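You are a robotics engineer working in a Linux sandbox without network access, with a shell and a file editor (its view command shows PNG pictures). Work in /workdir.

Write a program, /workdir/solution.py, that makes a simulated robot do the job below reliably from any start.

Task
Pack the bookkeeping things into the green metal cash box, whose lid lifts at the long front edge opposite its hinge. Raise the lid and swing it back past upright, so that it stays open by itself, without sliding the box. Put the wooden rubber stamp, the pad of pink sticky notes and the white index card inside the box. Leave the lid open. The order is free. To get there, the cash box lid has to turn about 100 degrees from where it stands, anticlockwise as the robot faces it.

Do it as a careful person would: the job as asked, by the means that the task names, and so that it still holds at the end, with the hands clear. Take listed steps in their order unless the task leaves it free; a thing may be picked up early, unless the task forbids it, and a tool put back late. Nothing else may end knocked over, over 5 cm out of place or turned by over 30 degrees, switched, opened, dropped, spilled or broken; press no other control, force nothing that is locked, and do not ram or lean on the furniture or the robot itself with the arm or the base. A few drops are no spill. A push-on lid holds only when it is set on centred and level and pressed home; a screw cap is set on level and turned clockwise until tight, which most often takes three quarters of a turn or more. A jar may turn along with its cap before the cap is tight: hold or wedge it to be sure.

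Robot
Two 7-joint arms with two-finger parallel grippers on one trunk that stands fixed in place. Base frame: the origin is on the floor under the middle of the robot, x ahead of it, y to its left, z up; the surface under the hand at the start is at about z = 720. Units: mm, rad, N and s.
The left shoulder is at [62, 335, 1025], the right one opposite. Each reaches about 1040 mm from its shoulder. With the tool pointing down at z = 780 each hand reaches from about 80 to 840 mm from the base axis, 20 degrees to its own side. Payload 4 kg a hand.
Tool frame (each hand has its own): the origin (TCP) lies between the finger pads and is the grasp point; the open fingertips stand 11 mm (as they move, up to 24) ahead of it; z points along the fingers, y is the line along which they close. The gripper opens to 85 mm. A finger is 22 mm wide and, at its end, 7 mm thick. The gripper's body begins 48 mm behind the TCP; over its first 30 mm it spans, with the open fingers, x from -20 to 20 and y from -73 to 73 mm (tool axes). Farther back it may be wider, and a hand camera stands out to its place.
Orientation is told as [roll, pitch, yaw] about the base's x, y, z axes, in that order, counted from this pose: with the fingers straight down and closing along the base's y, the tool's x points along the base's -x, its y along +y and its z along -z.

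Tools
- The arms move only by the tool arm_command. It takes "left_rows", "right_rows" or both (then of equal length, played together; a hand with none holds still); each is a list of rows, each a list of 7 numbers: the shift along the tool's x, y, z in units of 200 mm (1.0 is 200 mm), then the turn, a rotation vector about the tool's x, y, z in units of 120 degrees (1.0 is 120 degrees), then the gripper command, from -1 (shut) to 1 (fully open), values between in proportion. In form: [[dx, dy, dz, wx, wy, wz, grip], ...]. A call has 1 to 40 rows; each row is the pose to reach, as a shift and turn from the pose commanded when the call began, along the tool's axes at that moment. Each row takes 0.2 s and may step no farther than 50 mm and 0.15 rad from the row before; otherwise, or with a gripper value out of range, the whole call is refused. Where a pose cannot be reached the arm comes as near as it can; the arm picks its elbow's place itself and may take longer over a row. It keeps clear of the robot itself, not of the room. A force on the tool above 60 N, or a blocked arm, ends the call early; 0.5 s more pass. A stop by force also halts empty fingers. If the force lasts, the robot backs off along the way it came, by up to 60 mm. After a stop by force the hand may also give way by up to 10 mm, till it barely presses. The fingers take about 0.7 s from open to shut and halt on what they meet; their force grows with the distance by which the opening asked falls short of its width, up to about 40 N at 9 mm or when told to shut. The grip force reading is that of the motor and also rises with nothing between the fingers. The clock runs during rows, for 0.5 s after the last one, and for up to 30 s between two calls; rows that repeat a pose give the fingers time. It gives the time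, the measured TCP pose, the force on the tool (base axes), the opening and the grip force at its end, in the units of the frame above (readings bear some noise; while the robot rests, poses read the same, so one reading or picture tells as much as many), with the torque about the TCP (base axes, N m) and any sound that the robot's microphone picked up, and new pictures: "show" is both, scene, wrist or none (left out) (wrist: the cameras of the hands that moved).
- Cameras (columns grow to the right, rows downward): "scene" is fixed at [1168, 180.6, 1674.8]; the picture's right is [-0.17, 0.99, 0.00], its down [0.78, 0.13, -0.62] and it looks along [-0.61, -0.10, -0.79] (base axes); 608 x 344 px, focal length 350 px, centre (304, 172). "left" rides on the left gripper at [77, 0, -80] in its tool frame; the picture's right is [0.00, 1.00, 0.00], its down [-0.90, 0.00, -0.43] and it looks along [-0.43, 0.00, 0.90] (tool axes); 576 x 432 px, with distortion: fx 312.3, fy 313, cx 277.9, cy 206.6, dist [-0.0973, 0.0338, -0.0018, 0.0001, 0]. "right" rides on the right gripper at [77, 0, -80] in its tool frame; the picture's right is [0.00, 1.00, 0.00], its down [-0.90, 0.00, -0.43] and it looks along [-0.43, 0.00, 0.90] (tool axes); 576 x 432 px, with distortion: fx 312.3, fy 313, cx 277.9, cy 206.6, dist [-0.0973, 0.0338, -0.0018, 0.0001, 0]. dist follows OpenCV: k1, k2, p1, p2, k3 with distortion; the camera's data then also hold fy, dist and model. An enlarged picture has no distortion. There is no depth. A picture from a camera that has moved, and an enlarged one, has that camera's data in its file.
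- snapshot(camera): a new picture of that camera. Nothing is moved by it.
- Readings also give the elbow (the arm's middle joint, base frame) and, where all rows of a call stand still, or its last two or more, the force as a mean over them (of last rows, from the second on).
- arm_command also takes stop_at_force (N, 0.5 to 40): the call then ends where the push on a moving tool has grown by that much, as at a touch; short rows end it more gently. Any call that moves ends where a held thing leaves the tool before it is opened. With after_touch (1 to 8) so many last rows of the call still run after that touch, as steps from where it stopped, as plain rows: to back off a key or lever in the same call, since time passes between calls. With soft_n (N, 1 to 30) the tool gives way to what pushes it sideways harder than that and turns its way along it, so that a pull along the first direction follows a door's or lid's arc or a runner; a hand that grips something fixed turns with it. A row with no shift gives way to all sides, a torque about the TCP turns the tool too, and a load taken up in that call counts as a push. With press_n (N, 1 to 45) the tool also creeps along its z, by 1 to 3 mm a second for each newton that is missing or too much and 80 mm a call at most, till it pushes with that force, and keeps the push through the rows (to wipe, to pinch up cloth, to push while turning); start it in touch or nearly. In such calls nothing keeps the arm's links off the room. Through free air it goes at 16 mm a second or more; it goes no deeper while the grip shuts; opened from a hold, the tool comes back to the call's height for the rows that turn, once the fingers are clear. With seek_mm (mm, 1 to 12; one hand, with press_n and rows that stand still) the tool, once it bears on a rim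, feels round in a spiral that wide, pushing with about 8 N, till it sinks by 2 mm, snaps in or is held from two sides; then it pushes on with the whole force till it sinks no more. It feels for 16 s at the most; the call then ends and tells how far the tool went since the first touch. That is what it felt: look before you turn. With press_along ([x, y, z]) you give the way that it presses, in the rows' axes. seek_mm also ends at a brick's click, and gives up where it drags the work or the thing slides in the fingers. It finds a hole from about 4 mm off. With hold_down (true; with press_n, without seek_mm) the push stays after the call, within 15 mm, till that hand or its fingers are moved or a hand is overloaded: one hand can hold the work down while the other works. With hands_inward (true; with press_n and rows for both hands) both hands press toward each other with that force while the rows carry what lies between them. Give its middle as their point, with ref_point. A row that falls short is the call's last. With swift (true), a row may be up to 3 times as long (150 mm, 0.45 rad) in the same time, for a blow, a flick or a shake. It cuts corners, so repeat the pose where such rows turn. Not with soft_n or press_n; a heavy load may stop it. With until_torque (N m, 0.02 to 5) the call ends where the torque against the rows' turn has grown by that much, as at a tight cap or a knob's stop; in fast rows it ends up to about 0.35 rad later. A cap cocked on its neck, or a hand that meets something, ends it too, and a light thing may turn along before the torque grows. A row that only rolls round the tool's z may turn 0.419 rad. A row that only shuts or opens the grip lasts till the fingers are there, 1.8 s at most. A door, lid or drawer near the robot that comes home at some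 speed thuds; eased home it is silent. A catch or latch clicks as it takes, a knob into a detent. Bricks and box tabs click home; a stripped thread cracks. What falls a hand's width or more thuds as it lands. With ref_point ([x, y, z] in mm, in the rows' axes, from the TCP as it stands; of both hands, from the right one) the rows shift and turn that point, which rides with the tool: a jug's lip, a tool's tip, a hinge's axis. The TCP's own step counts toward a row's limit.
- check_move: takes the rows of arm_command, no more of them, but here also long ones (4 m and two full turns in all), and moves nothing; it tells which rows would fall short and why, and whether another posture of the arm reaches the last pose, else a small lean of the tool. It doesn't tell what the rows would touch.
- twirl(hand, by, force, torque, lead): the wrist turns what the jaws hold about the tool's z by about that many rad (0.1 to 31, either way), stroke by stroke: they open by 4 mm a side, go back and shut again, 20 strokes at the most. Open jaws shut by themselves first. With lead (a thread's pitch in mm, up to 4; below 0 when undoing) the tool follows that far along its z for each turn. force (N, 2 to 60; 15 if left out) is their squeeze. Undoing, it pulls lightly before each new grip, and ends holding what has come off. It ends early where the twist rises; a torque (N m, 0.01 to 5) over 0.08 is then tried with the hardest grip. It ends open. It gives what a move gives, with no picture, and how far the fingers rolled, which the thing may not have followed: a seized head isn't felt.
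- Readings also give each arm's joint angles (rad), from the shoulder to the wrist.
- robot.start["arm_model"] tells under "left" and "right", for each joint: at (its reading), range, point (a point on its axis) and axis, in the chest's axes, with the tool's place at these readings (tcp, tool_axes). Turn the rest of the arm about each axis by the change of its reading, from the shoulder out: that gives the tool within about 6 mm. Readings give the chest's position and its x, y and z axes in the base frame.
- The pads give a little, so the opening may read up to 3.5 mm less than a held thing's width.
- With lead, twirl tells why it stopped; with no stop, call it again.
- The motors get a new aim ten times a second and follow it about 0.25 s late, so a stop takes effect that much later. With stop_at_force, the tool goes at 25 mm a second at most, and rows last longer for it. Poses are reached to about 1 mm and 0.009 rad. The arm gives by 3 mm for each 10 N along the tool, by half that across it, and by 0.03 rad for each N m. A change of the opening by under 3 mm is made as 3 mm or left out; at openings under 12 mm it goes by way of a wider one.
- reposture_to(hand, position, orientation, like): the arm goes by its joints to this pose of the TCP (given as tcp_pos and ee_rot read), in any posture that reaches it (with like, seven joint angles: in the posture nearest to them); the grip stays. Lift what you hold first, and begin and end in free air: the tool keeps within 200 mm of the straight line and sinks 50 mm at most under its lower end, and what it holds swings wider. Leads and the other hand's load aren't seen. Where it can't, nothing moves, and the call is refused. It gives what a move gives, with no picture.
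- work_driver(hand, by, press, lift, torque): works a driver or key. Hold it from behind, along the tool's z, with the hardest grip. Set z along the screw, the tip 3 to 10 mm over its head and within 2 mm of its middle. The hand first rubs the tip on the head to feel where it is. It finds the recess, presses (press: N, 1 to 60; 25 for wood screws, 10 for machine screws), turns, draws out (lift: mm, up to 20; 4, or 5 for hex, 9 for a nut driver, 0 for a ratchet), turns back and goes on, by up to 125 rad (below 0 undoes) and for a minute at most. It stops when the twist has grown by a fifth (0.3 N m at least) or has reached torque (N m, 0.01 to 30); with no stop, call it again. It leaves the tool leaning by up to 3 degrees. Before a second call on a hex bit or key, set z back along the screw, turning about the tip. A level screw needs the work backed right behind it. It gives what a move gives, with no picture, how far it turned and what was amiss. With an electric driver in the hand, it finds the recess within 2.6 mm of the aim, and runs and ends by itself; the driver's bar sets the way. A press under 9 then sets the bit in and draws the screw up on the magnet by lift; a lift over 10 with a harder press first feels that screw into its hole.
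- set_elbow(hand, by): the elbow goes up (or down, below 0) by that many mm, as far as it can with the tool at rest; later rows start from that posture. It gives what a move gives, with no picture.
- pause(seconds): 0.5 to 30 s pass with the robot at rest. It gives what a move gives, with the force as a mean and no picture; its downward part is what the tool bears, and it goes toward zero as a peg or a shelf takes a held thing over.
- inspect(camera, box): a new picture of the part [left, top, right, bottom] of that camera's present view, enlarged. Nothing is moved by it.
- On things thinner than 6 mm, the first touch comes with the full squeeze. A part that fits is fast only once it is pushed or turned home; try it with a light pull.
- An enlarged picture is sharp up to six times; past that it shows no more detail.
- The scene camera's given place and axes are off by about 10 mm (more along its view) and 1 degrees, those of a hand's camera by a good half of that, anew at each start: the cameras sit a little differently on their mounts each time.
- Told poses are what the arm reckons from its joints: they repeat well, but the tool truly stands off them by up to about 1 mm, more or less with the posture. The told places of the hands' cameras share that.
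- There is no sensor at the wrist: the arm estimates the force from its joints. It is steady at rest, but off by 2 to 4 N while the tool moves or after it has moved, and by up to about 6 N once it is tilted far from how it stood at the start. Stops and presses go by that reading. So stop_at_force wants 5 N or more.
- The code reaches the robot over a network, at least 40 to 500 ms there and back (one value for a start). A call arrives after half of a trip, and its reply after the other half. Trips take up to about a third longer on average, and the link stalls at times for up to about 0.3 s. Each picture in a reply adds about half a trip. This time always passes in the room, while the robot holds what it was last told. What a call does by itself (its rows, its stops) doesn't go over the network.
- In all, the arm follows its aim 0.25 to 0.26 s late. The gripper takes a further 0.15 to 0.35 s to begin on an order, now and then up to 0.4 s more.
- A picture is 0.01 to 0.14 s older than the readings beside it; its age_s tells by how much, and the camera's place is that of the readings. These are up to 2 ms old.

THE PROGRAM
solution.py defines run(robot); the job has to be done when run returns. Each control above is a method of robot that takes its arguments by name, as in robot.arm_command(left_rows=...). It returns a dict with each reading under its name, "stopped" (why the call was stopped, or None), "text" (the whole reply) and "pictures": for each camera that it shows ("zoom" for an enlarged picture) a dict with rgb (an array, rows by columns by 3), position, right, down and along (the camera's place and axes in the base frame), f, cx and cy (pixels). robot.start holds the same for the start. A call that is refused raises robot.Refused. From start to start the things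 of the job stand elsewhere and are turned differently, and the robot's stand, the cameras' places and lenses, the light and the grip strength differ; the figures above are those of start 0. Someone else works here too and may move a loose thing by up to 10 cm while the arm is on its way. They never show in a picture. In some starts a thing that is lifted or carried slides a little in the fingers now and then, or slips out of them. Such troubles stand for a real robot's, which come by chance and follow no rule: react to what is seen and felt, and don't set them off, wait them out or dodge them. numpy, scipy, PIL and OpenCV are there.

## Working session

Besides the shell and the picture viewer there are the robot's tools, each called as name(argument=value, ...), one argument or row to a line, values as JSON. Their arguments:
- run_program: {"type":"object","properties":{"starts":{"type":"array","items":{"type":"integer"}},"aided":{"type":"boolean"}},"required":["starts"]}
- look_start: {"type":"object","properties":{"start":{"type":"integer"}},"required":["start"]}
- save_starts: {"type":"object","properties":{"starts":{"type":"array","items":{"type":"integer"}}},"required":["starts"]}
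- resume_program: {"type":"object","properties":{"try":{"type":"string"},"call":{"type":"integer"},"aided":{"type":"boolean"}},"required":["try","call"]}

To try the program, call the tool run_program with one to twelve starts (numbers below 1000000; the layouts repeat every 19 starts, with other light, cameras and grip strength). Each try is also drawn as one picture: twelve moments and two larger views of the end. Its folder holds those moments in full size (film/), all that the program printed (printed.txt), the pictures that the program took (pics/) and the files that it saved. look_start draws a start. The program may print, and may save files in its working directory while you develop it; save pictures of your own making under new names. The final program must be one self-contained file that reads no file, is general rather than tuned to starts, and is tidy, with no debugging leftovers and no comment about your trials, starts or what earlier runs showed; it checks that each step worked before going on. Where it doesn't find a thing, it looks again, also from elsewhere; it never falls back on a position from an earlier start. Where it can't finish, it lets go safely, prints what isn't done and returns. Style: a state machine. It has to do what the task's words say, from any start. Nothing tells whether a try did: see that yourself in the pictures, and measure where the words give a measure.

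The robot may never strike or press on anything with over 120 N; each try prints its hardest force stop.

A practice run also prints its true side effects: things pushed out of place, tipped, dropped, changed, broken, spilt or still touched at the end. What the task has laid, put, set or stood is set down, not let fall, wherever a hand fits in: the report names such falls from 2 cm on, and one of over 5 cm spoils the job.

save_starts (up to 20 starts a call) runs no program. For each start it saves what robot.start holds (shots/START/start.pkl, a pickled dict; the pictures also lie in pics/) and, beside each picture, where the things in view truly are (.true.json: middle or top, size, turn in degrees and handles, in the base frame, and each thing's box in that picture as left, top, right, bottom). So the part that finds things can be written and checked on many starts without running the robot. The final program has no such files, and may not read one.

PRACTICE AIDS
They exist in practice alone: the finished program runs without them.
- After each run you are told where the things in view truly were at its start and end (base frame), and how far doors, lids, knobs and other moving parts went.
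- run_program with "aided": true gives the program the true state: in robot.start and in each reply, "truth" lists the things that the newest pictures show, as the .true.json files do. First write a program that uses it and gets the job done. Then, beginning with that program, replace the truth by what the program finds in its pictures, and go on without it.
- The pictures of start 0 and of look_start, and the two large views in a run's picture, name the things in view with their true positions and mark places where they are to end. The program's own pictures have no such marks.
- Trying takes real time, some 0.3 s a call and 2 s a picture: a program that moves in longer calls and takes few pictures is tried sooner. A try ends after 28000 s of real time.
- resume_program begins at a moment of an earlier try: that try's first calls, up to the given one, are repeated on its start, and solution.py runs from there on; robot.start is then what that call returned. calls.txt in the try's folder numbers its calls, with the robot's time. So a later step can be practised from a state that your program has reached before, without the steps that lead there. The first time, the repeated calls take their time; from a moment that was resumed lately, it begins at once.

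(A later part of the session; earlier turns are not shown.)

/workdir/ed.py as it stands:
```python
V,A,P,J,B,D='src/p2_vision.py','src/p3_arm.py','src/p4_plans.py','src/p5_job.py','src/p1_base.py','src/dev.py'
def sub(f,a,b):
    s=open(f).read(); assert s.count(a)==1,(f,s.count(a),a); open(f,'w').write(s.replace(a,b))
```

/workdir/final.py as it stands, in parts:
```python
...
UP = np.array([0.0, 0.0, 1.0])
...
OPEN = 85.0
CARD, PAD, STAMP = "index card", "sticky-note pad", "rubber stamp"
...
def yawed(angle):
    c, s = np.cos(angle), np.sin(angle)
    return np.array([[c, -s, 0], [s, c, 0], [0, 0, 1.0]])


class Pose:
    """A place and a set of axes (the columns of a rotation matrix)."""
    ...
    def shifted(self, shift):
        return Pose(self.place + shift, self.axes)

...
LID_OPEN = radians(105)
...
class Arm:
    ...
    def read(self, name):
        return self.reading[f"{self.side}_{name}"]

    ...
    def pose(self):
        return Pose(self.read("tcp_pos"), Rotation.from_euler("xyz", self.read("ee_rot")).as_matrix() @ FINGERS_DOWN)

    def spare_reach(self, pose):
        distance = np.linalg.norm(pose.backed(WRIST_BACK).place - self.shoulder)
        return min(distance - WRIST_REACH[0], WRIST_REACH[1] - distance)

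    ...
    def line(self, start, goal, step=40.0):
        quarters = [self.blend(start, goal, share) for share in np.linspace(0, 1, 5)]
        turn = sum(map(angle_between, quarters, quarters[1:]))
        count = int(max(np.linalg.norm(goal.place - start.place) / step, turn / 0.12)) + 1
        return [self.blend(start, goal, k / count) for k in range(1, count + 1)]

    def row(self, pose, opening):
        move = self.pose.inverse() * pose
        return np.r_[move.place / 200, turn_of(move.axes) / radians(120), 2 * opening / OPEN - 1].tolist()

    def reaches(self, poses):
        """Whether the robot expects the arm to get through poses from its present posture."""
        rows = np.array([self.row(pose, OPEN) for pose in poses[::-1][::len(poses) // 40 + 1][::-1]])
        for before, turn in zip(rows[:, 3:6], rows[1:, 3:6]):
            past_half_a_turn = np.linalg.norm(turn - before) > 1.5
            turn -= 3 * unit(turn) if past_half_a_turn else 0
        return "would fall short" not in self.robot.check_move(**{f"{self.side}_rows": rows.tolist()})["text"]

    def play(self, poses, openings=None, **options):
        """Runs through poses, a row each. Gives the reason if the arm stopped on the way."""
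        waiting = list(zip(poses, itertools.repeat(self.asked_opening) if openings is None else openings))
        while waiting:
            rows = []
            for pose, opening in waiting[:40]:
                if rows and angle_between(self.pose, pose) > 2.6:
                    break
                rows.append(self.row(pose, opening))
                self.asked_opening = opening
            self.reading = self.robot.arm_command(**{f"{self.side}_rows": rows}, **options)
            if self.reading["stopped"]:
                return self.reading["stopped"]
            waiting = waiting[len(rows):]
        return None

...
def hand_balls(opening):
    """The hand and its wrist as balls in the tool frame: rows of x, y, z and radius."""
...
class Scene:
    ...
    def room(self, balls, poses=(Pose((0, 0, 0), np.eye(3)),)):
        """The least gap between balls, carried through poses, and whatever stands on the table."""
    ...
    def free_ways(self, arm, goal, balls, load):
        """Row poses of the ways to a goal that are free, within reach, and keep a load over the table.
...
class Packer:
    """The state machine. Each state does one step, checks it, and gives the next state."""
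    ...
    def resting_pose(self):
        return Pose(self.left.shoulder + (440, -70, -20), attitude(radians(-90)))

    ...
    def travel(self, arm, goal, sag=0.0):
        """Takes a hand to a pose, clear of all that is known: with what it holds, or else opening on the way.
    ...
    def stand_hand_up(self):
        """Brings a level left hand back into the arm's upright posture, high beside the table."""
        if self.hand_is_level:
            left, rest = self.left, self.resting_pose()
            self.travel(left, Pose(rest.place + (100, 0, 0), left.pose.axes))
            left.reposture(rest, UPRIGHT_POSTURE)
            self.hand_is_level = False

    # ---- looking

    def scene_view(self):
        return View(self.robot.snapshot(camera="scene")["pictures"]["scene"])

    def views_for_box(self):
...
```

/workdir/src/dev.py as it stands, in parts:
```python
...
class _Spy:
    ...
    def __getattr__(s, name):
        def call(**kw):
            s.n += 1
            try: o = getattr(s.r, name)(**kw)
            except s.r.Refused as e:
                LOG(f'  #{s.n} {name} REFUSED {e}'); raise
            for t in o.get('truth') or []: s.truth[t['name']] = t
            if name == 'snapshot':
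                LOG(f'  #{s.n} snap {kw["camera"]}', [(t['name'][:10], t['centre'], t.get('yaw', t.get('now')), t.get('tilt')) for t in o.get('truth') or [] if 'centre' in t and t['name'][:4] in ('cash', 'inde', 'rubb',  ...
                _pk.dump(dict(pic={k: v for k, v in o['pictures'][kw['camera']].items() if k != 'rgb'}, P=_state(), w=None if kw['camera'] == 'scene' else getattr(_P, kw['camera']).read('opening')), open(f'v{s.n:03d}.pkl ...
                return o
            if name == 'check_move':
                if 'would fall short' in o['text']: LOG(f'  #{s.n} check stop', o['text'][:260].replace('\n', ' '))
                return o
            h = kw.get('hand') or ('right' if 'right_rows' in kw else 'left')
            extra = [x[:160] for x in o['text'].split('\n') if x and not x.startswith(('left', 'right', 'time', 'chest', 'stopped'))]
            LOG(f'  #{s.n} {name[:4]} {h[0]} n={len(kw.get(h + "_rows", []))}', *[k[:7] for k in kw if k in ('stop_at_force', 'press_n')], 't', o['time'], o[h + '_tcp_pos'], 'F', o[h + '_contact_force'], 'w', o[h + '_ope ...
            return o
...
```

View /workdir/runs/057_start8032/film.png

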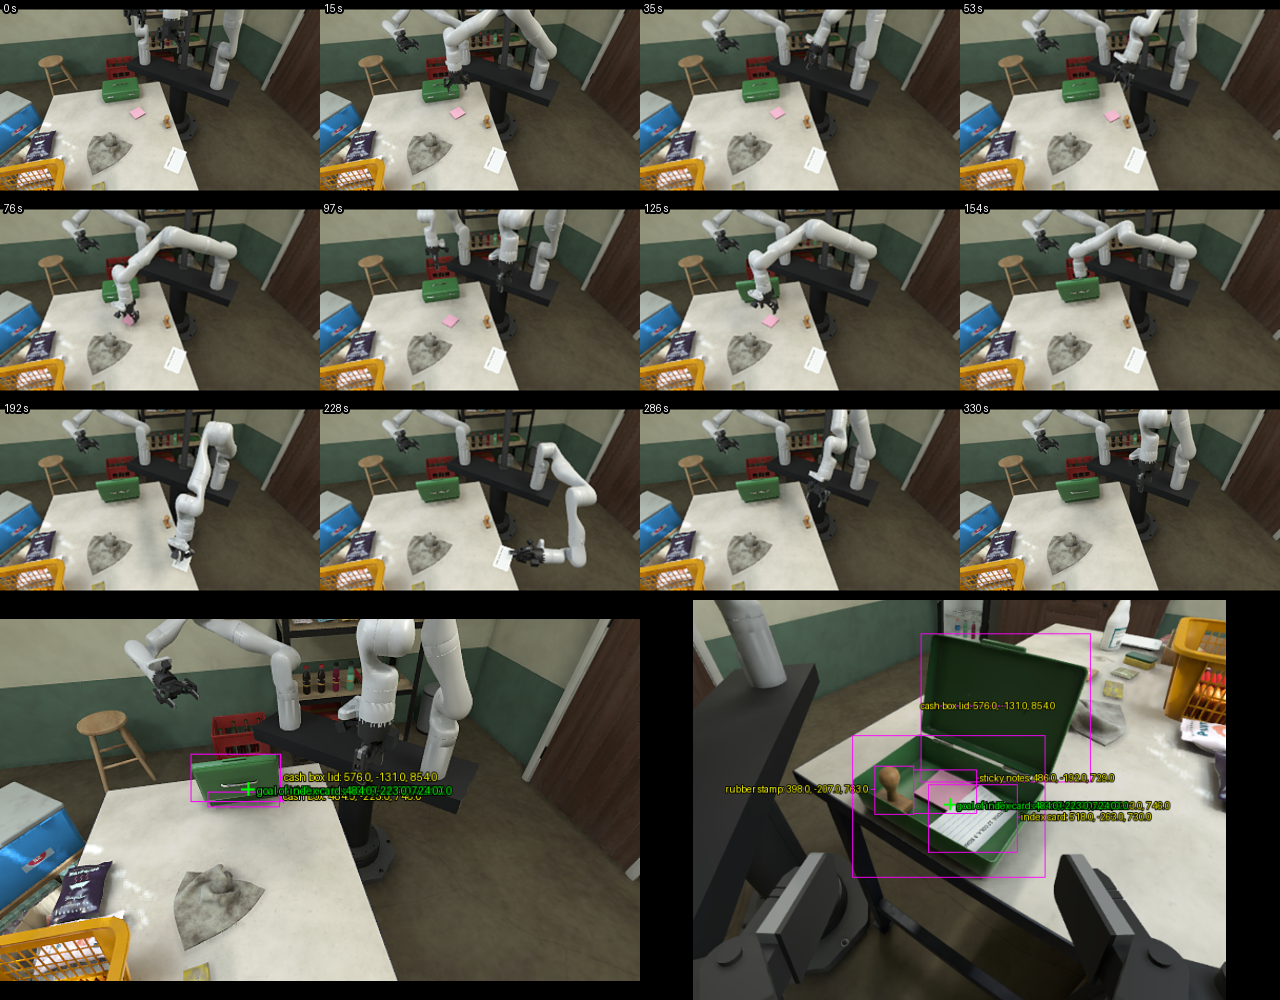

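```bash
cd /workdir && sed -n 135,230p runs/057_start8032/calls.txt | tr '\n' ';' | sed 's/arm_command/A/g; s/check_move/C/g; s/snapshot/S/g'; echo; ls runs/057_start8032/pics | grep png | tr '\n' ' '; cat src/dev.py; cat build.sh
```

```text
135 170.1 s C;136 171.6 s A;137 171.7 s S;138 174.4 s A;139 175.4 s A;140 177.9 s A;141 181.7 s A;142 184.2 s A;143 184.3 s C;144 186.1 s A;145 186.2 s S;146 187.0 s C;147 188.3 s A;148 188.3 s S;149 190.8 s A;150 191.8 s A;151 194.2 s A;152 195.3 s A;153 197.1 s A;154 197.2 s C;155 199.0 s A;156 199.1 s S;157 199.9 s C;158 203.5 s A;159 212.7 s reposture_to;160 216.6 s C;161 218.3 s A;162 220.7 s A;163 222.2 s A;164 223.4 s A;165 228.2 s A;166 229.9 s A;167 231.1 s A;168 232.7 s A;169 235.4 s C;170 240.6 s A;171 240.7 s S;172 242.6 s C;173 245.8 s A;174 245.8 s S;175 247.1 s A;176 250.5 s A;177 253.7 s A;178 255.6 s A;179 260.4 s A;180 260.7 s C;181 261.2 s C;182 261.6 s C;183 262.1 s C;184 262.5 s C;185 262.9 s C;186 263.3 s C;187 263.7 s C;188 264.2 s C;189 264.7 s C;190 265.2 s C;191 265.7 s C;192 266.2 s C;193 266.6 s C;194 267.1 s C;195 267.5 s C;196 267.9 s C;197 268.4 s C;198 268.8 s C;199 269.2 s C;200 271.1 s pause;201 271.3 s C;202 271.6 s C;203 272.1 s C;204 272.5 s C;205 272.9 s C;206 273.4 s C;207 273.8 s C;208 274.2 s C;209 274.7 s C;210 275.2 s C;211 275.6 s C;212 276.1 s C;213 276.6 s C;214 277.0 s C;215 277.5 s C;216 277.9 s C;217 278.4 s C;218 278.8 s C;219 279.3 s C;220 279.8 s C;221 280.3 s C;222 286.2 s A;223 286.3 s S;224 290.3 s C;225 292.2 s A;226 292.3 s S;227 293.1 s C;228 294.3 s A;229 294.4 s S;230 296.7 s A;
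000_left.png 000_right.png 000_scene.png 001_right.png 007_right.png 011_right.png 014_left.png 015_scene.png 018_left.png 022_left.png 023_scene.png 027_left.png 032_left.png 037_left.png 040_left.png 044_left.png 047_left.png 054_right.png 058_left.png 061_left.png 066_left.png 069_left.png 073_left.png 076_left.png 082_left.png 095_left.png 101_right.png 117_right.png 121_left.png 125_left.png 128_left.png 134_left.png 140_right.png 141_left.png 152_left.png 157_left.png 161_left.png 170_left.png 173_left.png 182_left.png 201_right.png 204_right.png 256_left.png 259_left.png 262_left.png 268_left.png 273_right.png 274_left.png 284_left.png 287_left.png 290_right.png 

# ======== development harness
import time as _time, traceback as _tb, pickle as _pk
np.set_printoptions(precision=1, suppress=True, linewidth=220)
_log = None
def LOG(*a):
    print(*a, file=_log, flush=True)
class _Spy:
    def __init__(s, r):
        s.r = r; s.start = r.start; s.Refused = r.Refused; s.n = 0; s.truth = {}
    def __getattr__(s, name):
        def call(**kw):
            s.n += 1
            try: o = getattr(s.r, name)(**kw)
            except s.r.Refused as e:
                LOG(f'  #{s.n} {name} REFUSED {e}'); raise
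            for t in o.get('truth') or []: s.truth[t['name']] = t
            if name == 'snapshot':
                LOG(f'  #{s.n} snap {kw["camera"]}', [(t['name'][:10], t['centre'], t.get('yaw', t.get('now')), t.get('tilt')) for t in o.get('truth') or [] if 'centre' in t and t['name'][:4] in ('cash', 'inde', 'rubb', 'stic')])
                _pk.dump(dict(pic={k: v for k, v in o['pictures'][kw['camera']].items() if k != 'rgb'}, P=_state(), w=None if kw['camera'] == 'scene' else getattr(_P, kw['camera']).read('opening')), open(f'v{s.n:03d}.pkl', 'wb'))
                return o
            if name == 'check_move':
                if 'would fall short' in o['text']: LOG(f'  #{s.n} check stop', o['text'][:260].replace('\n', ' '))
                return o
            h = kw.get('hand') or ('right' if 'right_rows' in kw else 'left')
            extra = [x[:160] for x in o['text'].split('\n') if x and not x.startswith(('left', 'right', 'time', 'chest', 'stopped'))]
            LOG(f'  #{s.n} {name[:4]} {h[0]} n={len(kw.get(h + "_rows", []))}', *[k[:7] for k in kw if k in ('stop_at_force', 'press_n')], 't', o['time'], o[h + '_tcp_pos'], 'F', o[h + '_contact_force'], 'w', o[h + '_opening'], o[h + '_grasp_force'], 'q', np.round(o[h + '_joint angles'], 2).tolist(), o['stopped'] or '', extra or '')
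            return o
        return call
def _pp(p): return None if p is None else (p.place, p.axes)
def _state():
    s = _P.scene
    return dict(box=_pp(s.box), lid=s.lid_angle, edge=_pp(s.edge), things={k: _pp(v) for k, v in s.things.items()}, mount={'left': _P.left.mount_error, 'right': _P.right.mount_error}, left=_pp(_P.left.pose), grip=_pp(_P.grip), thing=_P.thing)
def _show(p): return None if p is None else np.r_[p.place, np.degrees(yaw_of(p))]
def _wrap_state(name):
    f = getattr(Packer, name)
    def g(self):
        s = self.scene
        LOG('STATE', name, self.thing, '| box', _show(s.box), round(np.degrees(s.lid_angle), 1), 'edge', _show(s.edge), {k[:6]: _show(v) for k, v in s.things.items()})
        try: return f(self)
        except Trouble as e:
            LOG('TROUBLE', name, e); raise
    g.__name__ = name
    setattr(Packer, name, g)
for _n in 'find_box survey find_parking open_lid locate grasp set_down slide_pad slide_card pinch_card lay_card check review recover put_back finish report'.split(): _wrap_state(_n)
def _wrap_see(name):
    f = globals()[name]
    def g(*a, **k):
        r = f(*a, **k)
        if name == 'fit_mount': out = None if r is None else np.r_[r[:3], np.degrees(r[3:])]
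        elif name in ('see_sheet', 'see_solid'): out = [(round(float(q), 2), _show(p), round(float(p.axes[2, 2]), 1)) for q, p in r]
        elif name == 'track_box': out = (round(float(r[0]), 2), _show(r[1]), round(float(np.degrees(a[2])), 1))
        elif name == 'track_held': out = None if r is None else np.r_[middle_of(a[1], r) - middle_of(a[1], a[3]), np.degrees(angle_between(r, a[3]))]
        else: out = _show(r)
        LOG('     ', name, a[1] if name in ('see_solid', 'see_sheet', 'track_held', 'see_colour_in_box') else '', out)
        return r
    globals()[name] = g
for _n in 'fit_mount see_sheet see_solid track_box see_table_edge track_held see_colour_in_box'.split(): _wrap_see(_n)
_route = Scene.route
def _r(self, arm, goal, balls, load=None):
    t = _time.process_time(); poses = _route(self, arm, goal, balls, load)
    if load is not None:
        pts = np.array([p.out(load) for p in [arm.pose] + poses])
        LOG('      carry', _P.thing, 'len', round(np.linalg.norm(np.diff(pts, axis=0), axis=1).sum()), 'z', pts[0, 2].round() - 720, pts[:, 2].max().round() - 720, pts[-1, 2].round() - 720, 'inside', self.inside_edge(pts).min().round(), 'twist', np.degrees([arm.twist(arm.pose), arm.twist(goal)]).round(), 'cpu', round(_time.process_time() - t, 1))
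    return poses
Scene.route = _r
FAULTS = {}
_follow = Arm.follow
_fault = {}
def _f(self, poses, openings=None):
    name = _P.thing
    if self.side == 'left' and _P.grip is not None and name in _fault and not _P.parking:
        ys = [_P.scene.box.into(middle_of(name, p * _P.grip)) for p in poses]
        hit = [k for k, y in enumerate(ys) if abs(y[0]) < 84 and y[1] < _fault[name] + 12 and y[2] > 55]
        if hit:
            k = hit[0]; p = poses[k].shifted(_P.scene.box.axes[:, 1] * max(0, _fault.pop(name) - ys[k][1]))
            _follow(self, poses[:k] + [p]); LOG('FAULT', name, _P.scene.box.into(middle_of(name, p * _P.grip)))
            self.open_to(OPEN); _P.robot.pause(seconds=0.5); self.open_to(0)
            raise Trouble('fault')
    if self.side == 'left' and _P.grip is not None and name in _drop and not _P.parking:
        ys = [_P.scene.box.into(middle_of(name, p * _P.grip)) for p in poses]
        hit = [k for k, y in enumerate(ys) if y[0] < _drop[name] and y[1] < 290]
        if hit:
            k = hit[0]; _drop.pop(name)
            _follow(self, poses[:k + 1]); LOG('FAULT drop', name, ys[k])
            self.open_to(40 if name == CARD else OPEN); _P.robot.pause(seconds=0.5); self.open_to(0)
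            raise Trouble('fault')
    return _follow(self, poses, openings)
Arm.follow = _f
DROPS = {}
_drop = {}
HOOKS = set()
_bg = best_grasp
def best_grasp(arm, scene, name, spots):
    if name == PAD and 'nograsp' in HOOKS: HOOKS.discard('nograsp'); return None
    return _bg(arm, scene, name, spots)
_sd = Packer.set_down
def set_down(self):
    if 'boxshift' in HOOKS and self.thing == STAMP and not self.parking: HOOKS.discard('boxshift'); self.scene.box = self.scene.box.shifted((-20, 50, 0))
    return _sd(self)
Packer.set_down = set_down
_lc = Packer.lay_card
def lay_card(self):
    if 'boxshiftcard' in HOOKS: HOOKS.discard('boxshiftcard'); self.scene.box = self.scene.box.shifted((-20, 40, 0))
    return _lc(self)
Packer.lay_card = lay_card
_cp = Packer.carry_to_porch
def _c(self, goal):
    _cp(self, goal)
    if 'slide' in HOOKS and self.thing == STAMP:
        HOOKS.discard('slide'); self.left.open_to(36); self.left.open_to(0)
    if 'slidepad' in HOOKS and self.thing == PAD:
        HOOKS.discard('slidepad'); p = self.left.pose; self.left.go(p.shifted(-15.5 * UP), 4); self.left.open_to(85); self.left.go(p.shifted(-10 * UP), 4); self.left.open_to(0); self.left.go(p, 4)
Packer.carry_to_porch = _c
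_ol = Packer.open_lid
def open_lid(self):
    if 'boxshift2' in HOOKS: HOOKS.discard('boxshift2'); self.scene.box = self.scene.box.shifted((-20, 55, 0))
    return _ol(self)
Packer.open_lid = open_lid
def run(robot):
    global _log, _P
    _resumed = 'scene' not in robot.start['pictures']
    _rs = np.random.RandomState(0 if _resumed else int(robot.start['pictures']['scene']['rgb'].sum()) % 2 ** 31)
    if 'arm_model' not in robot.start: robot.start['arm_model'] = {'left': {'point': [0, [62, 335, 0]]}, 'right': {'point': [0, [62, -335, 0]]}}
    robot.start.setdefault('chest position', [0, 0, 1024.8])
    for k, v in FAULTS.items(): _fault[k] = _rs.choice(v)
    for k, v in DROPS.items(): _drop[k] = _rs.choice(v)
    _log = open('log.txt', 'w')
    _P = Packer(_Spy(robot))
    if _resumed: _P.fallen.add(PAD); _P.scene.box = Pose((520, -187, 720), yawed(radians(45))); _P.scene.lid_angle = LID_OPEN; _P.left.go(_P.left.pose.shifted(100 * UP))
    try: _P.run()
    except Exception:
        LOG(_tb.format_exc()); raise
    LOG('END cpu', _time.process_time(), dict(_P.tries))
#!/bin/sh
cd /workdir
python3 - "$@" <<'PY'
import sys
parts=[open(f'src/{n}.py').read().strip('\n') for n in('p1_base','p2_vision','p3_arm','p4_plans','p5_job')]
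s='\n\n\n'.join(parts)+'\n'
open('final.py','w').write(s)
if 'dev' in sys.argv: s+=open('src/dev.py').read()
open('solution.py','w').write(s)
PY
python3 -m py_compile solution.py && wc -l solution.py
```

```bash
cd /workdir && cp final.py final_057.py && rm -rf src_bak5 && cp -r src src_bak5 && python3 - <<'PY'
s=open('final.py').read()
s+='''

def run(robot):
    np.set_printoptions(precision=2, suppress=True, linewidth=200)
    robot.start.setdefault('arm_model', {'left': {'point': [0, [62, 335, 0]]}, 'right': {'point': [0, [62, -335, 0]]}})
    robot.start.setdefault('chest position', [0, 0, 1024.8])
    p = Packer(robot); left = p.left
    print(left.shoulder, left.pose.place, left.pose.axes[:, 2], left.read('joint angles'), left.read('elbow'))
    print([(k, v) for k, v in robot.start['arm_model']['left'].items() if k == 'range'])
    rest = p.resting_pose()
    for off in [(100, 0, 0), (160, 0, 0), (100, -80, 0), (100, -160, 0), (50, -160, 0), (160, -100, 0), (100, 0, -60), (100, 0, 60)]:
        goal = Pose(rest.place + off, left.pose.axes)
        poses = left.line(left.pose, goal, 30)
        t = robot.check_move(left_rows=[left.row(q, OPEN) for q in poses])['text']
        print(off, len(poses), round(left.spare_reach(goal)), t[:400].replace('\\n', ' '))
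'''
open('solution.py','w').write(s)
PY
```

```text
(no output)
```

resume_program(
  try="057_start8032",
  call=179,
)

```text
start 8032: the program ran to its end; ended at 262 s after 8 calls; force stops 0; side effects: none; picture: runs/058_start8032/film.png
truly, at the start (base frame, mm): cash box lid middle [483.0, -224.0, 796.0], turned to -0.0 degrees (shut 0.0, open 105.0); rubber stamp middle [557.0, 201.0, 759.0], turned -130.0 degrees; sticky notes middle [578.0, -4.0, 725.0], turned -18.0 degrees; index card middle [726.0, 355.0, 721.0], turned -172.0 degrees
truly, at the end (base frame, mm): cash box lid middle [576.0, -131.0, 854.0], turned to 105.0 degrees (shut 0.0, open 105.0); rubber stamp middle [557.0, 201.0, 759.0], turned -130.0 degrees; cash box top [484.0, -223.0, 724.0], turned -45.0 degrees; sticky notes middle [486.0, -192.0, 729.0], turned -135.0 degrees; index card middle [518.0, -262.0, 730.0], turned -143.0 degrees; cash box middle [484.0, -223.0, 746.0], turned -45.0 degrees
truly, parts that move: cash box lid turns from 0 (shut) to 105 (open) degrees: -0 at the start, -0 to 105 on the way, 105 at the end
[  60.6  335.3 1024.8] [ 442.3 -241.6  878.5] [ 0.67 -0.36 -0.65] [1.344, 0.78, 0.22, 1.693, -1.567, -0.387, 2.859] [131.9, 42.0, 1322.9]
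[('range', [[-3.05433, 3.05433], [-2.19911, 2.19911], [-3.05433, 3.05433], [0.03491, 2.53073], [-3.05433, 3.05433], [-2.04204, 2.04204], [-3.05433, 3.05433]])]
(100, 0, 0) 19 112 every row is in reach
(160, 0, 0) 19 165 every row is in reach
(100, -80, 0) 16 112 every row is in reach
(100, -160, 0) 14 128 every row is in reach
(50, -160, 0) 13 87 every row is in reach
(160, -100, 0) 16 167 every row is in reach
(100, 0, -60) 18 87 every row is in reach
(100, 0, 60) 19 144 every row is in reach
```

```bash
cd /workdir && python3 - <<'PY'
s=open('final.py').read()
s+='''

def run(robot):
    np.set_printoptions(precision=0, suppress=True, linewidth=200)
    robot.start.setdefault('arm_model', {'left': {'point': [0, [62, 335, 0]]}, 'right': {'point': [0, [62, -335, 0]]}})
    robot.start.setdefault('chest position', [0, 0, 1024.8])
    p = Packer(robot); left = p.left; sc = p.scene
    sc.box = Pose((484, -223, 720), yawed(radians(45))); sc.lid_angle = LID_OPEN
    sc.things[STAMP] = Pose((557, 201, 720), np.eye(3))
    goal = Pose(p.resting_pose().place + (100, 0, 0), left.pose.axes)
    balls = hand_balls(OPEN)
    print('straight room', sc.room(balls, left.line(left.pose, goal, 12)), 'start', sc.room(balls, [left.pose]))
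    for k, poses in enumerate(itertools.islice(sc.free_ways(left, goal, balls, None), 0, 300)):
        if k < 6 or k % 45 == 0:
            t = robot.check_move(left_rows=[left.row(q, OPEN) for q in poses[:40]])['text']
            print(k, len(poses), np.array([q.place for q in poses[::5]]).tolist().__repr__()[:0], [q.place for q in poses[::6]], t[:330].replace('\\n', ' '))
'''
open('solution.py','w').write(s)
PY
```

```text
(no output)
```

resume_program(
  try="057_start8032",
  call=179,
)

```text
start 8032: the program ran to its end; ended at 268 s after 12 calls; force stops 0; side effects: none; picture: runs/059_start8032/film.png
truly, at the start (base frame, mm): cash box lid middle [483.0, -224.0, 796.0], turned to -0.0 degrees (shut 0.0, open 105.0); rubber stamp middle [557.0, 201.0, 759.0], turned -130.0 degrees; sticky notes middle [578.0, -4.0, 725.0], turned -18.0 degrees; index card middle [726.0, 355.0, 721.0], turned -172.0 degrees
truly, at the end (base frame, mm): cash box lid middle [576.0, -131.0, 854.0], turned to 105.0 degrees (shut 0.0, open 105.0); rubber stamp middle [557.0, 201.0, 759.0], turned -130.0 degrees; cash box top [484.0, -223.0, 724.0], turned -45.0 degrees; sticky notes middle [486.0, -192.0, 729.0], turned -135.0 degrees; index card middle [518.0, -262.0, 730.0], turned -143.0 degrees; cash box middle [484.0, -223.0, 746.0], turned -45.0 degrees
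truly, parts that move: cash box lid turns from 0 (shut) to 105 (open) degrees: -0 at the start, -0 to 105 on the way, 105 at the end
ture of the arm reaches the last pose)
5 25  [array([ 442., -242.,  904.]), array([ 452., -183., 1005.]), array([ 481.,   -8., 1005.]), array([ 521.,  159., 1005.]), array([ 601.,  265., 1005.])] left hand would fall short: row 2, 3, 4, 5, 6, 7, 8, 9, 10 (row 2: joint 7 at its end (1 is at the shoulder); short by 4.0 mm and 0.0 rad; another posture of the arm reaches the last pose)
45 24  [array([ 442., -242.,  907.]), array([ 459., -187., 1020.]), array([ 510.,  -23., 1020.]), array([ 561.,  139., 1017.])] left hand would fall short: row 2, 3, 4, 5, 6, 7, 8, 9, 10, 11 (row 2: joint 7 at its end (1 is at the shoulder); short by 14.0 mm and 0.0 rad; another posture of the arm reaches the last pose)
90 28  [array([ 442., -242.,  904.]), array([ 427., -222., 1005.]), array([ 393.,  -94., 1005.]), array([ 482.,   60., 1005.]), array([ 571.,  214., 1005.])] left hand would fall short: row 2, 3, 4, 5, 6, 7, 8, 9, 10 (row 2: joint 7 at its end (1 is at the shoulder); short by 4.0 mm and 0.0 rad; another posture of the arm reaches the last pose)
135 25  [array([ 442., -242.,  905.]), array([ 451., -214., 1035.]), array([ 502.,  -52., 1035.]), array([ 553.,  111., 1035.]), array([ 601.,  265., 1005.])] left hand would fall short: row 2, 3, 4, 5, 6, 7, 8, 9, 10, 11, 12, 13 (row 2: joint 7 at its end (1 is at the shoulder); short by 6.0 mm and 0.0 rad; another posture of the arm reaches the last pose)
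180 25  [array([ 442., -242.,  905.]), array([ 451., -214., 1040.]), array([ 502.,  -49., 1040.]), array([ 553.,  113., 1035.]), array([ 601.,  265., 1005.])] left hand would fall short: row 2, 3, 4, 5, 6, 7, 8, 9, 10, 11, 12, 13 (row 2: joint 7 at its end (1 is at the shoulder); short by 9.0 mm and 0.0 rad; another posture of the arm reaches the last pose)
225 28  [array([ 442., -242.,  908.]), array([ 415., -189., 1025.]), array([ 366.,  -37., 1025.]), array([ 484.,   81., 1025.]), array([ 575.,  217., 1025.])] left hand would fall short: row 2, 3, 4, 5, 6, 7, 8, 9, 10, 11, 14, 15 (row 2: joint 7 at its end (1 is at the shoulder); short by 13.0 mm and 0.0 rad; another posture of the arm reaches the last pose)
270 29  [array([ 442., -242.,  908.]), array([ 429., -215., 1025.]), array([ 346.,  -57., 1025.]), array([ 464.,   61., 1025.]), array([ 557.,  196., 1025.])] left hand would fall short: row 2, 3, 4, 5, 6, 7, 8, 9, 10, 11, 12, 15, 16 (row 2: joint 7 at its end (1 is at the shoulder); short by 13.0 mm and 0.0 rad; another posture of the arm reaches the last pose)
```

```bash
cd /workdir && python3 - <<'PY'
s=open('final.py').read()
s+='''

def run(robot):
    import time
    np.set_printoptions(precision=0, suppress=True, linewidth=200)
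    robot.start.setdefault('arm_model', {'left': {'point': [0, [62, 335, 0]]}, 'right': {'point': [0, [62, -335, 0]]}})
    robot.start.setdefault('chest position', [0, 0, 1024.8])
    p = Packer(robot); left = p.left; sc = p.scene
    sc.box = Pose((484, -223, 720), yawed(radians(45))); sc.lid_angle = LID_OPEN
    sc.things[STAMP] = Pose((557, 201, 720), np.eye(3))
    goal = Pose(p.resting_pose().place + (100, 0, 0), left.pose.axes)
    balls = hand_balls(OPEN); t = time.process_time()
    print('straight room', sc.room(balls, left.line(left.pose, goal, 12)), 'start', sc.room(balls, [left.pose]))
    out = []
    for k, poses in enumerate(itertools.islice(sc.free_ways(left, goal, balls, None), 0, 900)):
        if k % 15 == 0 and k >= 300: out.append((k, int(poses[len(poses) // 3].place[2]), int(left.reaches(poses))))
    print(out, time.process_time() - t)
'''
open('solution.py','w').write(s)
PY
```

```text
(no output)
```

resume_program(
  try="057_start8032",
  call=179,
)

```text
start 8032: the program ran to its end; ended at 289 s after 40 calls; force stops 0; side effects: none; picture: runs/060_start8032/film.png
truly, at the start (base frame, mm): cash box lid middle [483.0, -224.0, 796.0], turned to -0.0 degrees (shut 0.0, open 105.0); rubber stamp middle [557.0, 201.0, 759.0], turned -130.0 degrees; sticky notes middle [578.0, -4.0, 725.0], turned -18.0 degrees; index card middle [726.0, 355.0, 721.0], turned -172.0 degrees
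truly, at the end (base frame, mm): cash box lid middle [576.0, -131.0, 854.0], turned to 105.0 degrees (shut 0.0, open 105.0); rubber stamp middle [557.0, 201.0, 759.0], turned -130.0 degrees; cash box top [484.0, -223.0, 724.0], turned -45.0 degrees; sticky notes middle [486.0, -192.0, 729.0], turned -135.0 degrees; index card middle [518.0, -262.0, 730.0], turned -143.0 degrees; cash box middle [484.0, -223.0, 746.0], turned -45.0 degrees
truly, parts that move: cash box lid turns from 0 (shut) to 105 (open) degrees: -0 at the start, -0 to 105 on the way, 105 at the end
straight room -6.572586536233629 start 70.039077739902
[(300, 1054, 0), (315, 1024, 0), (330, 1044, 0), (345, 1064, 0), (360, 1044, 0), (375, 1069, 0), (390, 1069, 0), (405, 1069, 0), (420, 1044, 0), (435, 1064, 0), (450, 1044, 0), (465, 1064, 0), (480, 1044, 0), (495, 964, 0), (510, 1064, 0), (525, 964, 0), (540, 1064, 0), (555, 1084, 0), (570, 1084, 0), (585, 1064, 0), (600, 1084, 0), (615, 964, 0), (630, 924, 0), (645, 1064, 0), (660, 924, 0), (675, 924, 0), (690, 964, 0), (705, 924, 0), (720, 924, 0), (735, 884, 1), (750, 1084, 0), (765, 1104, 0), (780, 1104, 0), (795, 1084, 0), (810, 1004, 0), (825, 1104, 0), (840, 1084, 0), (855, 1104, 0), (870, 1104, 0), (885, 1104, 0)] 25.024018772
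```

```bash
cd /workdir && python3 - <<'PY'
from ed import *
sub(J,'''        """Brings a level left hand back into the arm's upright posture, high beside the table."""
        if self.hand_is_level:
            left, rest = self.left, self.resting_pose()
            self.travel(left, Pose(rest.place + (100, 0, 0), left.pose.axes))
''','''        """Brings a level left hand back into the arm's upright posture, high beside the table.

        Where the wrist cannot rise on the spot, the hand first comes out at its own height.
        """
        if self.hand_is_level:
            left, rest = self.left, self.resting_pose()
            high = Pose(rest.place + (100, 0, 0), left.pose.axes)
            rise = UP * min(high.place[2] - left.pose.place[2], 140)
            if not left.reaches(left.line(left.pose, left.pose.shifted(rise))):
                self.travel(left, high.shifted(-rise))
            self.travel(left, high)
''')
PY
./build.sh && python3 - <<'PY'
s=open('/workdir/final.py').read()
s+='''

def run(robot):
    robot.start.setdefault('arm_model', {'left': {'point': [0, [62, 335, 0]]}, 'right': {'point': [0, [62, -335, 0]]}})
    robot.start.setdefault('chest position', [0, 0, 1024.8])
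    p = Packer(robot); left = p.left; sc = p.scene
    sc.box = Pose((484, -223, 720), yawed(radians(45))); sc.lid_angle = LID_OPEN
    sc.things[STAMP] = Pose((557, 201, 720), np.eye(3))
    left.asked_opening = 70; p.hand_is_level = True
    p.stand_hand_up()
    print(left.pose.place, left.read('joint angles'))
'''
open('/workdir/solution.py','w').write(s)
PY
```

```text
1736 solution.py
```

resume_program(
  try="057_start8032",
  call=179,
)

```text
start 8032: the program ran to its end; ended at 277 s after 6 calls; force stops 0; side effects: none; picture: runs/061_start8032/film.png
truly, at the start (base frame, mm): cash box lid middle [483.0, -224.0, 796.0], turned to -0.0 degrees (shut 0.0, open 105.0); rubber stamp middle [557.0, 201.0, 759.0], turned -130.0 degrees; sticky notes middle [578.0, -4.0, 725.0], turned -18.0 degrees; index card middle [726.0, 355.0, 721.0], turned -172.0 degrees
truly, at the end (base frame, mm): cash box lid middle [576.0, -131.0, 854.0], turned to 105.0 degrees (shut 0.0, open 105.0); rubber stamp middle [557.0, 201.0, 759.0], turned -130.0 degrees; cash box top [484.0, -223.0, 724.0], turned -45.0 degrees; sticky notes middle [486.0, -192.0, 729.0], turned -135.0 degrees; index card middle [518.0, -262.0, 730.0], turned -143.0 degrees; cash box middle [484.0, -223.0, 746.0], turned -45.0 degrees
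truly, parts that move: cash box lid turns from 0 (shut) to 105 (open) degrees: -0 at the start, -0 to 105 on the way, 105 at the end
[ 501.2  264.9 1005.1] [0.297, 0.363, 0.218, 1.55, -0.084, 1.239, 1.506]
```

```bash
cd /workdir && ./build.sh && cmp solution.py final.py && awk 'length>120' solution.py | wc -l && tail -5 solution.py && diff final_057.py solution.py
```

```text
1736 solution.py
0
            self.scene.edge = edge


def run(robot):
    Packer(robot).run()
1600c1600,1603
<         """Brings a level left hand back into the arm's upright posture, high beside the table."""
---
>         """Brings a level left hand back into the arm's upright posture, high beside the table.
> 
>         Where the wrist cannot rise on the spot, the hand first comes out at its own height.
>         """
1603c1606,1610
<             self.travel(left, Pose(rest.place + (100, 0, 0), left.pose.axes))
---
>             high = Pose(rest.place + (100, 0, 0), left.pose.axes)
>             rise = UP * min(high.place[2] - left.pose.place[2], 140)
>             if not left.reaches(left.line(left.pose, left.pose.shifted(rise))):
>                 self.travel(left, high.shifted(-rise))
>             self.travel(left, high)
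```

run_program(
  starts=[9500,9501,9502,9503,9504,9505,9506,9507,9508,9509,9510,9511],
  aided=false,
)

```text
start 9500: the program ran to its end; ended at 322 s after 172 calls; force stops 0; side effects: none; picture: runs/062_start9500/film.png
truly, at the start (base frame, mm): cash box lid middle [518.0, -189.0, 796.0], turned to -0.0 degrees (shut 0.0, open 105.0); rubber stamp middle [726.0, 149.0, 759.0], turned -41.0 degrees; sticky notes middle [483.0, 151.0, 725.0], turned -131.0 degrees; index card middle [846.0, 315.0, 721.0], turned 91.0 degrees; cash box middle [520.0, -187.0, 746.0], turned -45.0 degrees
truly, at the end (base frame, mm): cash box lid middle [612.0, -96.0, 854.0], turned to 105.0 degrees (shut 0.0, open 105.0); rubber stamp middle [438.0, -135.0, 763.0], turned -133.0 degrees; cash box top [520.0, -188.0, 724.0], turned -45.0 degrees; sticky notes middle [503.0, -172.0, 729.0], turned -135.0 degrees; index card middle [549.0, -201.0, 733.0], turned 104.0 degrees; cash box middle [520.0, -188.0, 746.0], turned -45.0 degrees
truly, parts that move: cash box lid turns from 0 (shut) to 105 (open) degrees: -0 at the start, -0 to 105 on the way, 105 at the end
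grasp: the sticky-note pad is not where it was
The lid is open and all three things are in the box.

start 9501: the program ran to its end; ended at 282 s after 172 calls; force stops 0; side effects: none; picture: runs/062_start9501/film.png
truly, at the start (base frame, mm): cash box lid middle [483.0, -224.0, 796.0], turned to -0.0 degrees (shut 0.0, open 105.0); rubber stamp middle [594.0, -33.0, 759.0], turned -6.0 degrees; sticky notes middle [491.0, 153.0, 725.0], turned 39.0 degrees; index card middle [636.0, 152.0, 721.0], turned -52.0 degrees; cash box middle [484.0, -223.0, 746.0], turned -45.0 degrees
truly, at the end (base frame, mm): cash box lid middle [576.0, -131.0, 854.0], turned to 105.0 degrees (shut 0.0, open 105.0); rubber stamp middle [401.0, -205.0, 763.0], turned -48.0 degrees; cash box top [484.0, -223.0, 724.0], turned -45.0 degrees; sticky notes middle [487.0, -192.0, 729.0], turned -45.0 degrees; index card middle [508.0, -248.0, 733.0], turned -45.0 degrees; cash box middle [484.0, -223.0, 746.0], turned -45.0 degrees
truly, parts that move: cash box lid turns from 0 (shut) to 105 (open) degrees: -0 at the start, -0 to 105 on the way, 105 at the end
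The lid is open and all three things are in the box.

start 9502: the program ran to its end; ended at 561 s after 340 calls; force stops 0; side effects: none; picture: runs/062_start9502/film.png
truly, at the start (base frame, mm): cash box lid middle [518.0, -260.0, 796.0], turned to -0.0 degrees (shut 0.0, open 105.0); rubber stamp middle [572.0, -101.0, 759.0], turned -137.0 degrees; sticky notes middle [572.0, 150.0, 725.0], turned -73.0 degrees; index card middle [712.0, 271.0, 721.0], turned -43.0 degrees; cash box middle [520.0, -258.0, 746.0], turned -45.0 degrees
truly, at the end (base frame, mm): cash box lid middle [612.0, -166.0, 854.0], turned to 105.0 degrees (shut 0.0, open 105.0); rubber stamp middle [435.0, -243.0, 763.0], turned -45.0 degrees; cash box top [520.0, -258.0, 724.0], turned -45.0 degrees; sticky notes middle [505.0, -229.0, 729.0], turned -45.0 degrees; index card middle [548.0, -281.0, 732.0], turned 133.0 degrees; cash box middle [520.0, -258.0, 746.0], turned -45.0 degrees
truly, parts that move: cash box lid turns from 0 (shut) to 105 (open) degrees: -0 at the start, -0 to 105 on the way, 105 at the end
set_down: stopped in row 6 (left hand): the held thing left the tool; the commanded pose is now the measured one
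grasp: stopped in row 3 (left hand): the held thing left the tool; the commanded pose is now the measured one
lay_card: stopped in row 8 (left hand): the held thing left the tool; the commanded pose is now the measured one
set_down: stopped in row 23 (left hand): the held thing left the tool; the commanded pose is now the measured one
The lid is open and all three things are in the box.

start 9503: the program ran to its end; ended at 276 s after 154 calls; force stops 0; side effects: none; picture: runs/062_start9503/film.png
truly, at the start (base frame, mm): cash box lid middle [518.0, -189.0, 796.0], turned to -0.0 degrees (shut 0.0, open 105.0); rubber stamp middle [648.0, 11.0, 759.0], turned -39.0 degrees; sticky notes middle [421.0, 64.0, 725.0], turned 20.0 degrees; index card middle [751.0, 205.0, 721.0], turned 115.0 degrees; cash box middle [520.0, -187.0, 746.0], turned -45.0 degrees
truly, at the end (base frame, mm): cash box lid middle [612.0, -95.0, 854.0], turned to 105.0 degrees (shut 0.0, open 105.0); rubber stamp middle [440.0, -164.0, 763.0], turned -44.0 degrees; cash box top [520.0, -187.0, 724.0], turned -45.0 degrees; sticky notes middle [520.0, -158.0, 729.0], turned -45.0 degrees; index card middle [541.0, -210.0, 733.0], turned 136.0 degrees; cash box middle [520.0, -187.0, 746.0], turned -45.0 degrees
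truly, parts that move: cash box lid turns from 0 (shut) to 105 (open) degrees: -0 at the start, -0 to 105 on the way, 105 at the end
The lid is open and all three things are in the box.

start 9504: the program ran to its end; ended at 316 s after 193 calls; force stops 0; side effects: none; picture: runs/062_start9504/film.png
truly, at the start (base frame, mm): cash box lid middle [553.0, -154.0, 796.0], turned to -0.0 degrees (shut 0.0, open 105.0); rubber stamp middle [712.0, 234.0, 759.0], turned -169.0 degrees; sticky notes middle [549.0, 141.0, 725.0], turned 33.0 degrees; index card middle [841.0, 306.0, 721.0], turned -110.0 degrees
truly, at the end (base frame, mm): cash box lid middle [647.0, -60.0, 854.0], turned to 105.0 degrees (shut 0.0, open 105.0); rubber stamp middle [472.0, -136.0, 763.0], turned 135.0 degrees; cash box top [555.0, -152.0, 724.0], turned -45.0 degrees; sticky notes middle [556.0, -123.0, 729.0], turned -135.0 degrees; index card middle [597.0, -193.0, 725.0], turned -134.0 degrees; cash box middle [555.0, -152.0, 746.0], turned -45.0 degrees
truly, parts that move: cash box lid turns from 0 (shut) to 105 (open) degrees: -0 at the start, -0 to 105 on the way, 105 at the end
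set_down: stopped in row 24 (left hand): the held thing left the tool; the commanded pose is now the measured one
The lid is open and all three things are in the box.

start 9505: the program ran to its end; ended at 302 s after 195 calls; force stops 0; side effects: none; picture: runs/062_start9505/film.png
truly, at the start (base frame, mm): cash box lid middle [518.0, -189.0, 796.0], turned to -0.0 degrees (shut 0.0, open 105.0); rubber stamp middle [567.0, 228.0, 759.0], turned -156.0 degrees; sticky notes middle [546.0, 7.0, 725.0], turned -95.0 degrees; index card middle [747.0, 331.0, 721.0], turned 102.0 degrees
truly, at the end (base frame, mm): cash box lid middle [612.0, -96.0, 854.0], turned to 105.0 degrees (shut 0.0, open 105.0); rubber stamp middle [433.0, -172.0, 763.0], turned 136.0 degrees; cash box top [520.0, -187.0, 724.0], turned -45.0 degrees; sticky notes middle [518.0, -158.0, 729.0], turned 136.0 degrees; index card middle [536.0, -220.0, 733.0], turned 137.0 degrees; cash box middle [520.0, -187.0, 746.0], turned -45.0 degrees
truly, parts that move: cash box lid turns from 0 (shut) to 105 (open) degrees: -0 at the start, -0 to 105 on the way, 105 at the end
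The lid is open and all three things are in the box.

start 9506: the program ran to its end; ended at 269 s after 154 calls; force stops 0; side effects: none; picture: runs/062_start9506/film.png
truly, at the start (base frame, mm): cash box lid middle [553.0, -224.0, 796.0], turned to -0.0 degrees (shut 0.0, open 105.0); rubber stamp middle [713.0, 42.0, 759.0], turned -161.0 degrees; sticky notes middle [590.0, 184.0, 725.0], turned -171.0 degrees; index card middle [738.0, 298.0, 721.0], turned 64.0 degrees; cash box middle [555.0, -223.0, 746.0], turned -45.0 degrees
truly, at the end (base frame, mm): cash box lid middle [647.0, -131.0, 854.0], turned to 105.0 degrees (shut 0.0, open 105.0); rubber stamp middle [471.0, -209.0, 763.0], turned 132.0 degrees; cash box top [555.0, -223.0, 724.0], turned -45.0 degrees; sticky notes middle [541.0, -194.0, 729.0], turned 45.0 degrees; index card middle [605.0, -271.0, 725.0], turned 44.0 degrees; cash box middle [555.0, -223.0, 746.0], turned -45.0 degrees
truly, parts that move: cash box lid turns from 0 (shut) to 105 (open) degrees: -0 at the start, -0 to 105 on the way, 105 at the end
The lid is open and all three things are in the box.

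start 9507: the program ran to its end; ended at 304 s after 174 calls; force stops 0; side effects: sticky notes was let fall 4 cm into its place; picture: runs/062_start9507/film.png
truly, at the start (base frame, mm): cash box lid middle [483.0, -224.0, 796.0], turned to -0.0 degrees (shut 0.0, open 105.0); rubber stamp middle [705.0, 115.0, 759.0], turned 29.0 degrees; sticky notes middle [468.0, 82.0, 725.0], turned -114.0 degrees; index card middle [610.0, 253.0, 721.0], turned -110.0 degrees
truly, at the end (base frame, mm): cash box lid middle [576.0, -131.0, 854.0], turned to 105.0 degrees (shut 0.0, open 105.0); rubber stamp middle [399.0, -207.0, 763.0], turned -45.0 degrees; cash box top [484.0, -223.0, 724.0], turned -45.0 degrees; sticky notes middle [434.0, -163.0, 729.0], turned 135.0 degrees; index card middle [517.0, -261.0, 725.0], turned -121.0 degrees; cash box middle [484.0, -223.0, 746.0], turned -45.0 degrees
truly, parts that move: cash box lid turns from 0 (shut) to 105 (open) degrees: -0 at the start, -0 to 105 on the way, 105 at the end
set_down: stopped in row 8 (left hand): the held thing left the tool; the commanded pose is now the measured one
set_down: stopped in row 13 (left hand): the held thing left the tool; the commanded pose is now the measured one
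The lid is open and all three things are in the box.
The sticky-note pad was not set down: it slipped out of the fingers and fell into the box.

start 9508: the program ran to its end; ended at 257 s after 156 calls; force stops 0; side effects: none; picture: runs/062_start9508/film.png
truly, at the start (base frame, mm): cash box lid middle [518.0, -189.0, 796.0], turned to -0.0 degrees (shut 0.0, open 105.0); rubber stamp middle [658.0, 146.0, 759.0], turned -121.0 degrees; sticky notes middle [561.0, 194.0, 725.0], turned 112.0 degrees; index card middle [763.0, 353.0, 721.0], turned -150.0 degrees; cash box middle [520.0, -187.0, 746.0], turned -45.0 degrees
truly, at the end (base frame, mm): cash box lid middle [612.0, -96.0, 854.0], turned to 105.0 degrees (shut 0.0, open 105.0); rubber stamp middle [442.0, -136.0, 763.0], turned -136.0 degrees; cash box top [520.0, -188.0, 724.0], turned -45.0 degrees; sticky notes middle [520.0, -158.0, 729.0], turned -45.0 degrees; index card middle [562.0, -232.0, 725.0], turned -136.0 degrees; cash box middle [520.0, -188.0, 746.0], turned -45.0 degrees
truly, parts that move: cash box lid turns from 0 (shut) to 105 (open) degrees: -0 at the start, -0 to 105 on the way, 105 at the end
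The lid is open and all three things are in the box.

start 9509: the program ran to its end; ended at 314 s after 207 calls; force stops 0; side effects: none; picture: runs/062_start9509/film.png
truly, at the start (base frame, mm): cash box lid middle [518.0, -189.0, 796.0], turned to -0.0 degrees (shut 0.0, open 105.0); rubber stamp middle [647.0, 61.0, 759.0], turned 34.0 degrees; sticky notes middle [348.0, 1.0, 725.0], turned -117.0 degrees; index card middle [728.0, 334.0, 721.0], turned -111.0 degrees; cash box middle [520.0, -187.0, 746.0], turned -45.0 degrees
truly, at the end (base frame, mm): cash box lid middle [612.0, -96.0, 854.0], turned to 105.0 degrees (shut 0.0, open 105.0); rubber stamp middle [434.0, -172.0, 763.0], turned -46.0 degrees; cash box top [520.0, -187.0, 724.0], turned -45.0 degrees; sticky notes middle [520.0, -160.0, 729.0], turned 45.0 degrees; index card middle [571.0, -236.0, 725.0], turned -134.0 degrees; cash box middle [520.0, -187.0, 746.0], turned -45.0 degrees
truly, parts that move: cash box lid turns from 0 (shut) to 105 (open) degrees: -0 at the start, -0 to 105 on the way, 105 at the end
set_down: stopped in row 3 (left hand): the held thing left the tool; the commanded pose is now the measured one
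set_down: stopped in row 12 (left hand): the held thing left the tool; the commanded pose is now the measured one
The lid is open and all three things are in the box.

start 9510: the program ran to its end; ended at 359 s after 222 calls; force stops 0; side effects: none; picture: runs/062_start9510/film.png
truly, at the start (base frame, mm): cash box lid middle [518.0, -189.0, 796.0], turned to -0.0 degrees (shut 0.0, open 105.0); rubber stamp middle [630.0, 12.0, 759.0], turned 143.0 degrees; sticky notes middle [637.0, 169.0, 725.0], turned 61.0 degrees; index card middle [704.0, 330.0, 721.0], turned 38.0 degrees; cash box middle [520.0, -187.0, 746.0], turned -45.0 degrees
truly, at the end (base frame, mm): cash box lid middle [612.0, -95.0, 854.0], turned to 105.0 degrees (shut 0.0, open 105.0); rubber stamp middle [435.0, -173.0, 763.0], turned 135.0 degrees; cash box top [520.0, -187.0, 724.0], turned -45.0 degrees; sticky notes middle [521.0, -159.0, 729.0], turned -135.0 degrees; index card middle [568.0, -238.0, 725.0], turned 45.0 degrees; cash box middle [520.0, -187.0, 746.0], turned -45.0 degrees
truly, parts that move: cash box lid turns from 0 (shut) to 105 (open) degrees: -0 at the start, -0 to 105 on the way, 105 at the end
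grasp: the sticky-note pad is not where it was
The lid is open and all three things are in the box.

start 9511: the program ran to its end; ended at 323 s after 216 calls; force stops 0; side effects: none; picture: runs/062_start9511/film.png
truly, at the start (base frame, mm): cash box lid middle [518.0, -189.0, 796.0], turned to -0.0 degrees (shut 0.0, open 105.0); rubber stamp middle [564.0, -46.0, 759.0], turned 78.0 degrees; sticky notes middle [414.0, 23.0, 725.0], turned 106.0 degrees; index card middle [647.0, 228.0, 721.0], turned -153.0 degrees; cash box middle [520.0, -187.0, 746.0], turned -45.0 degrees
truly, at the end (base frame, mm): cash box lid middle [612.0, -96.0, 854.0], turned to 105.0 degrees (shut 0.0, open 105.0); rubber stamp middle [444.0, -166.0, 763.0], turned 134.0 degrees; cash box top [520.0, -187.0, 724.0], turned -45.0 degrees; sticky notes middle [521.0, -159.0, 729.0], turned 45.0 degrees; index card middle [566.0, -236.0, 725.0], turned -134.0 degrees; cash box middle [520.0, -187.0, 746.0], turned -45.0 degrees
truly, parts that move: cash box lid turns from 0 (shut) to 105 (open) degrees: -0 at the start, -0 to 105 on the way, 105 at the end
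The lid is open and all three things are in the box.
```

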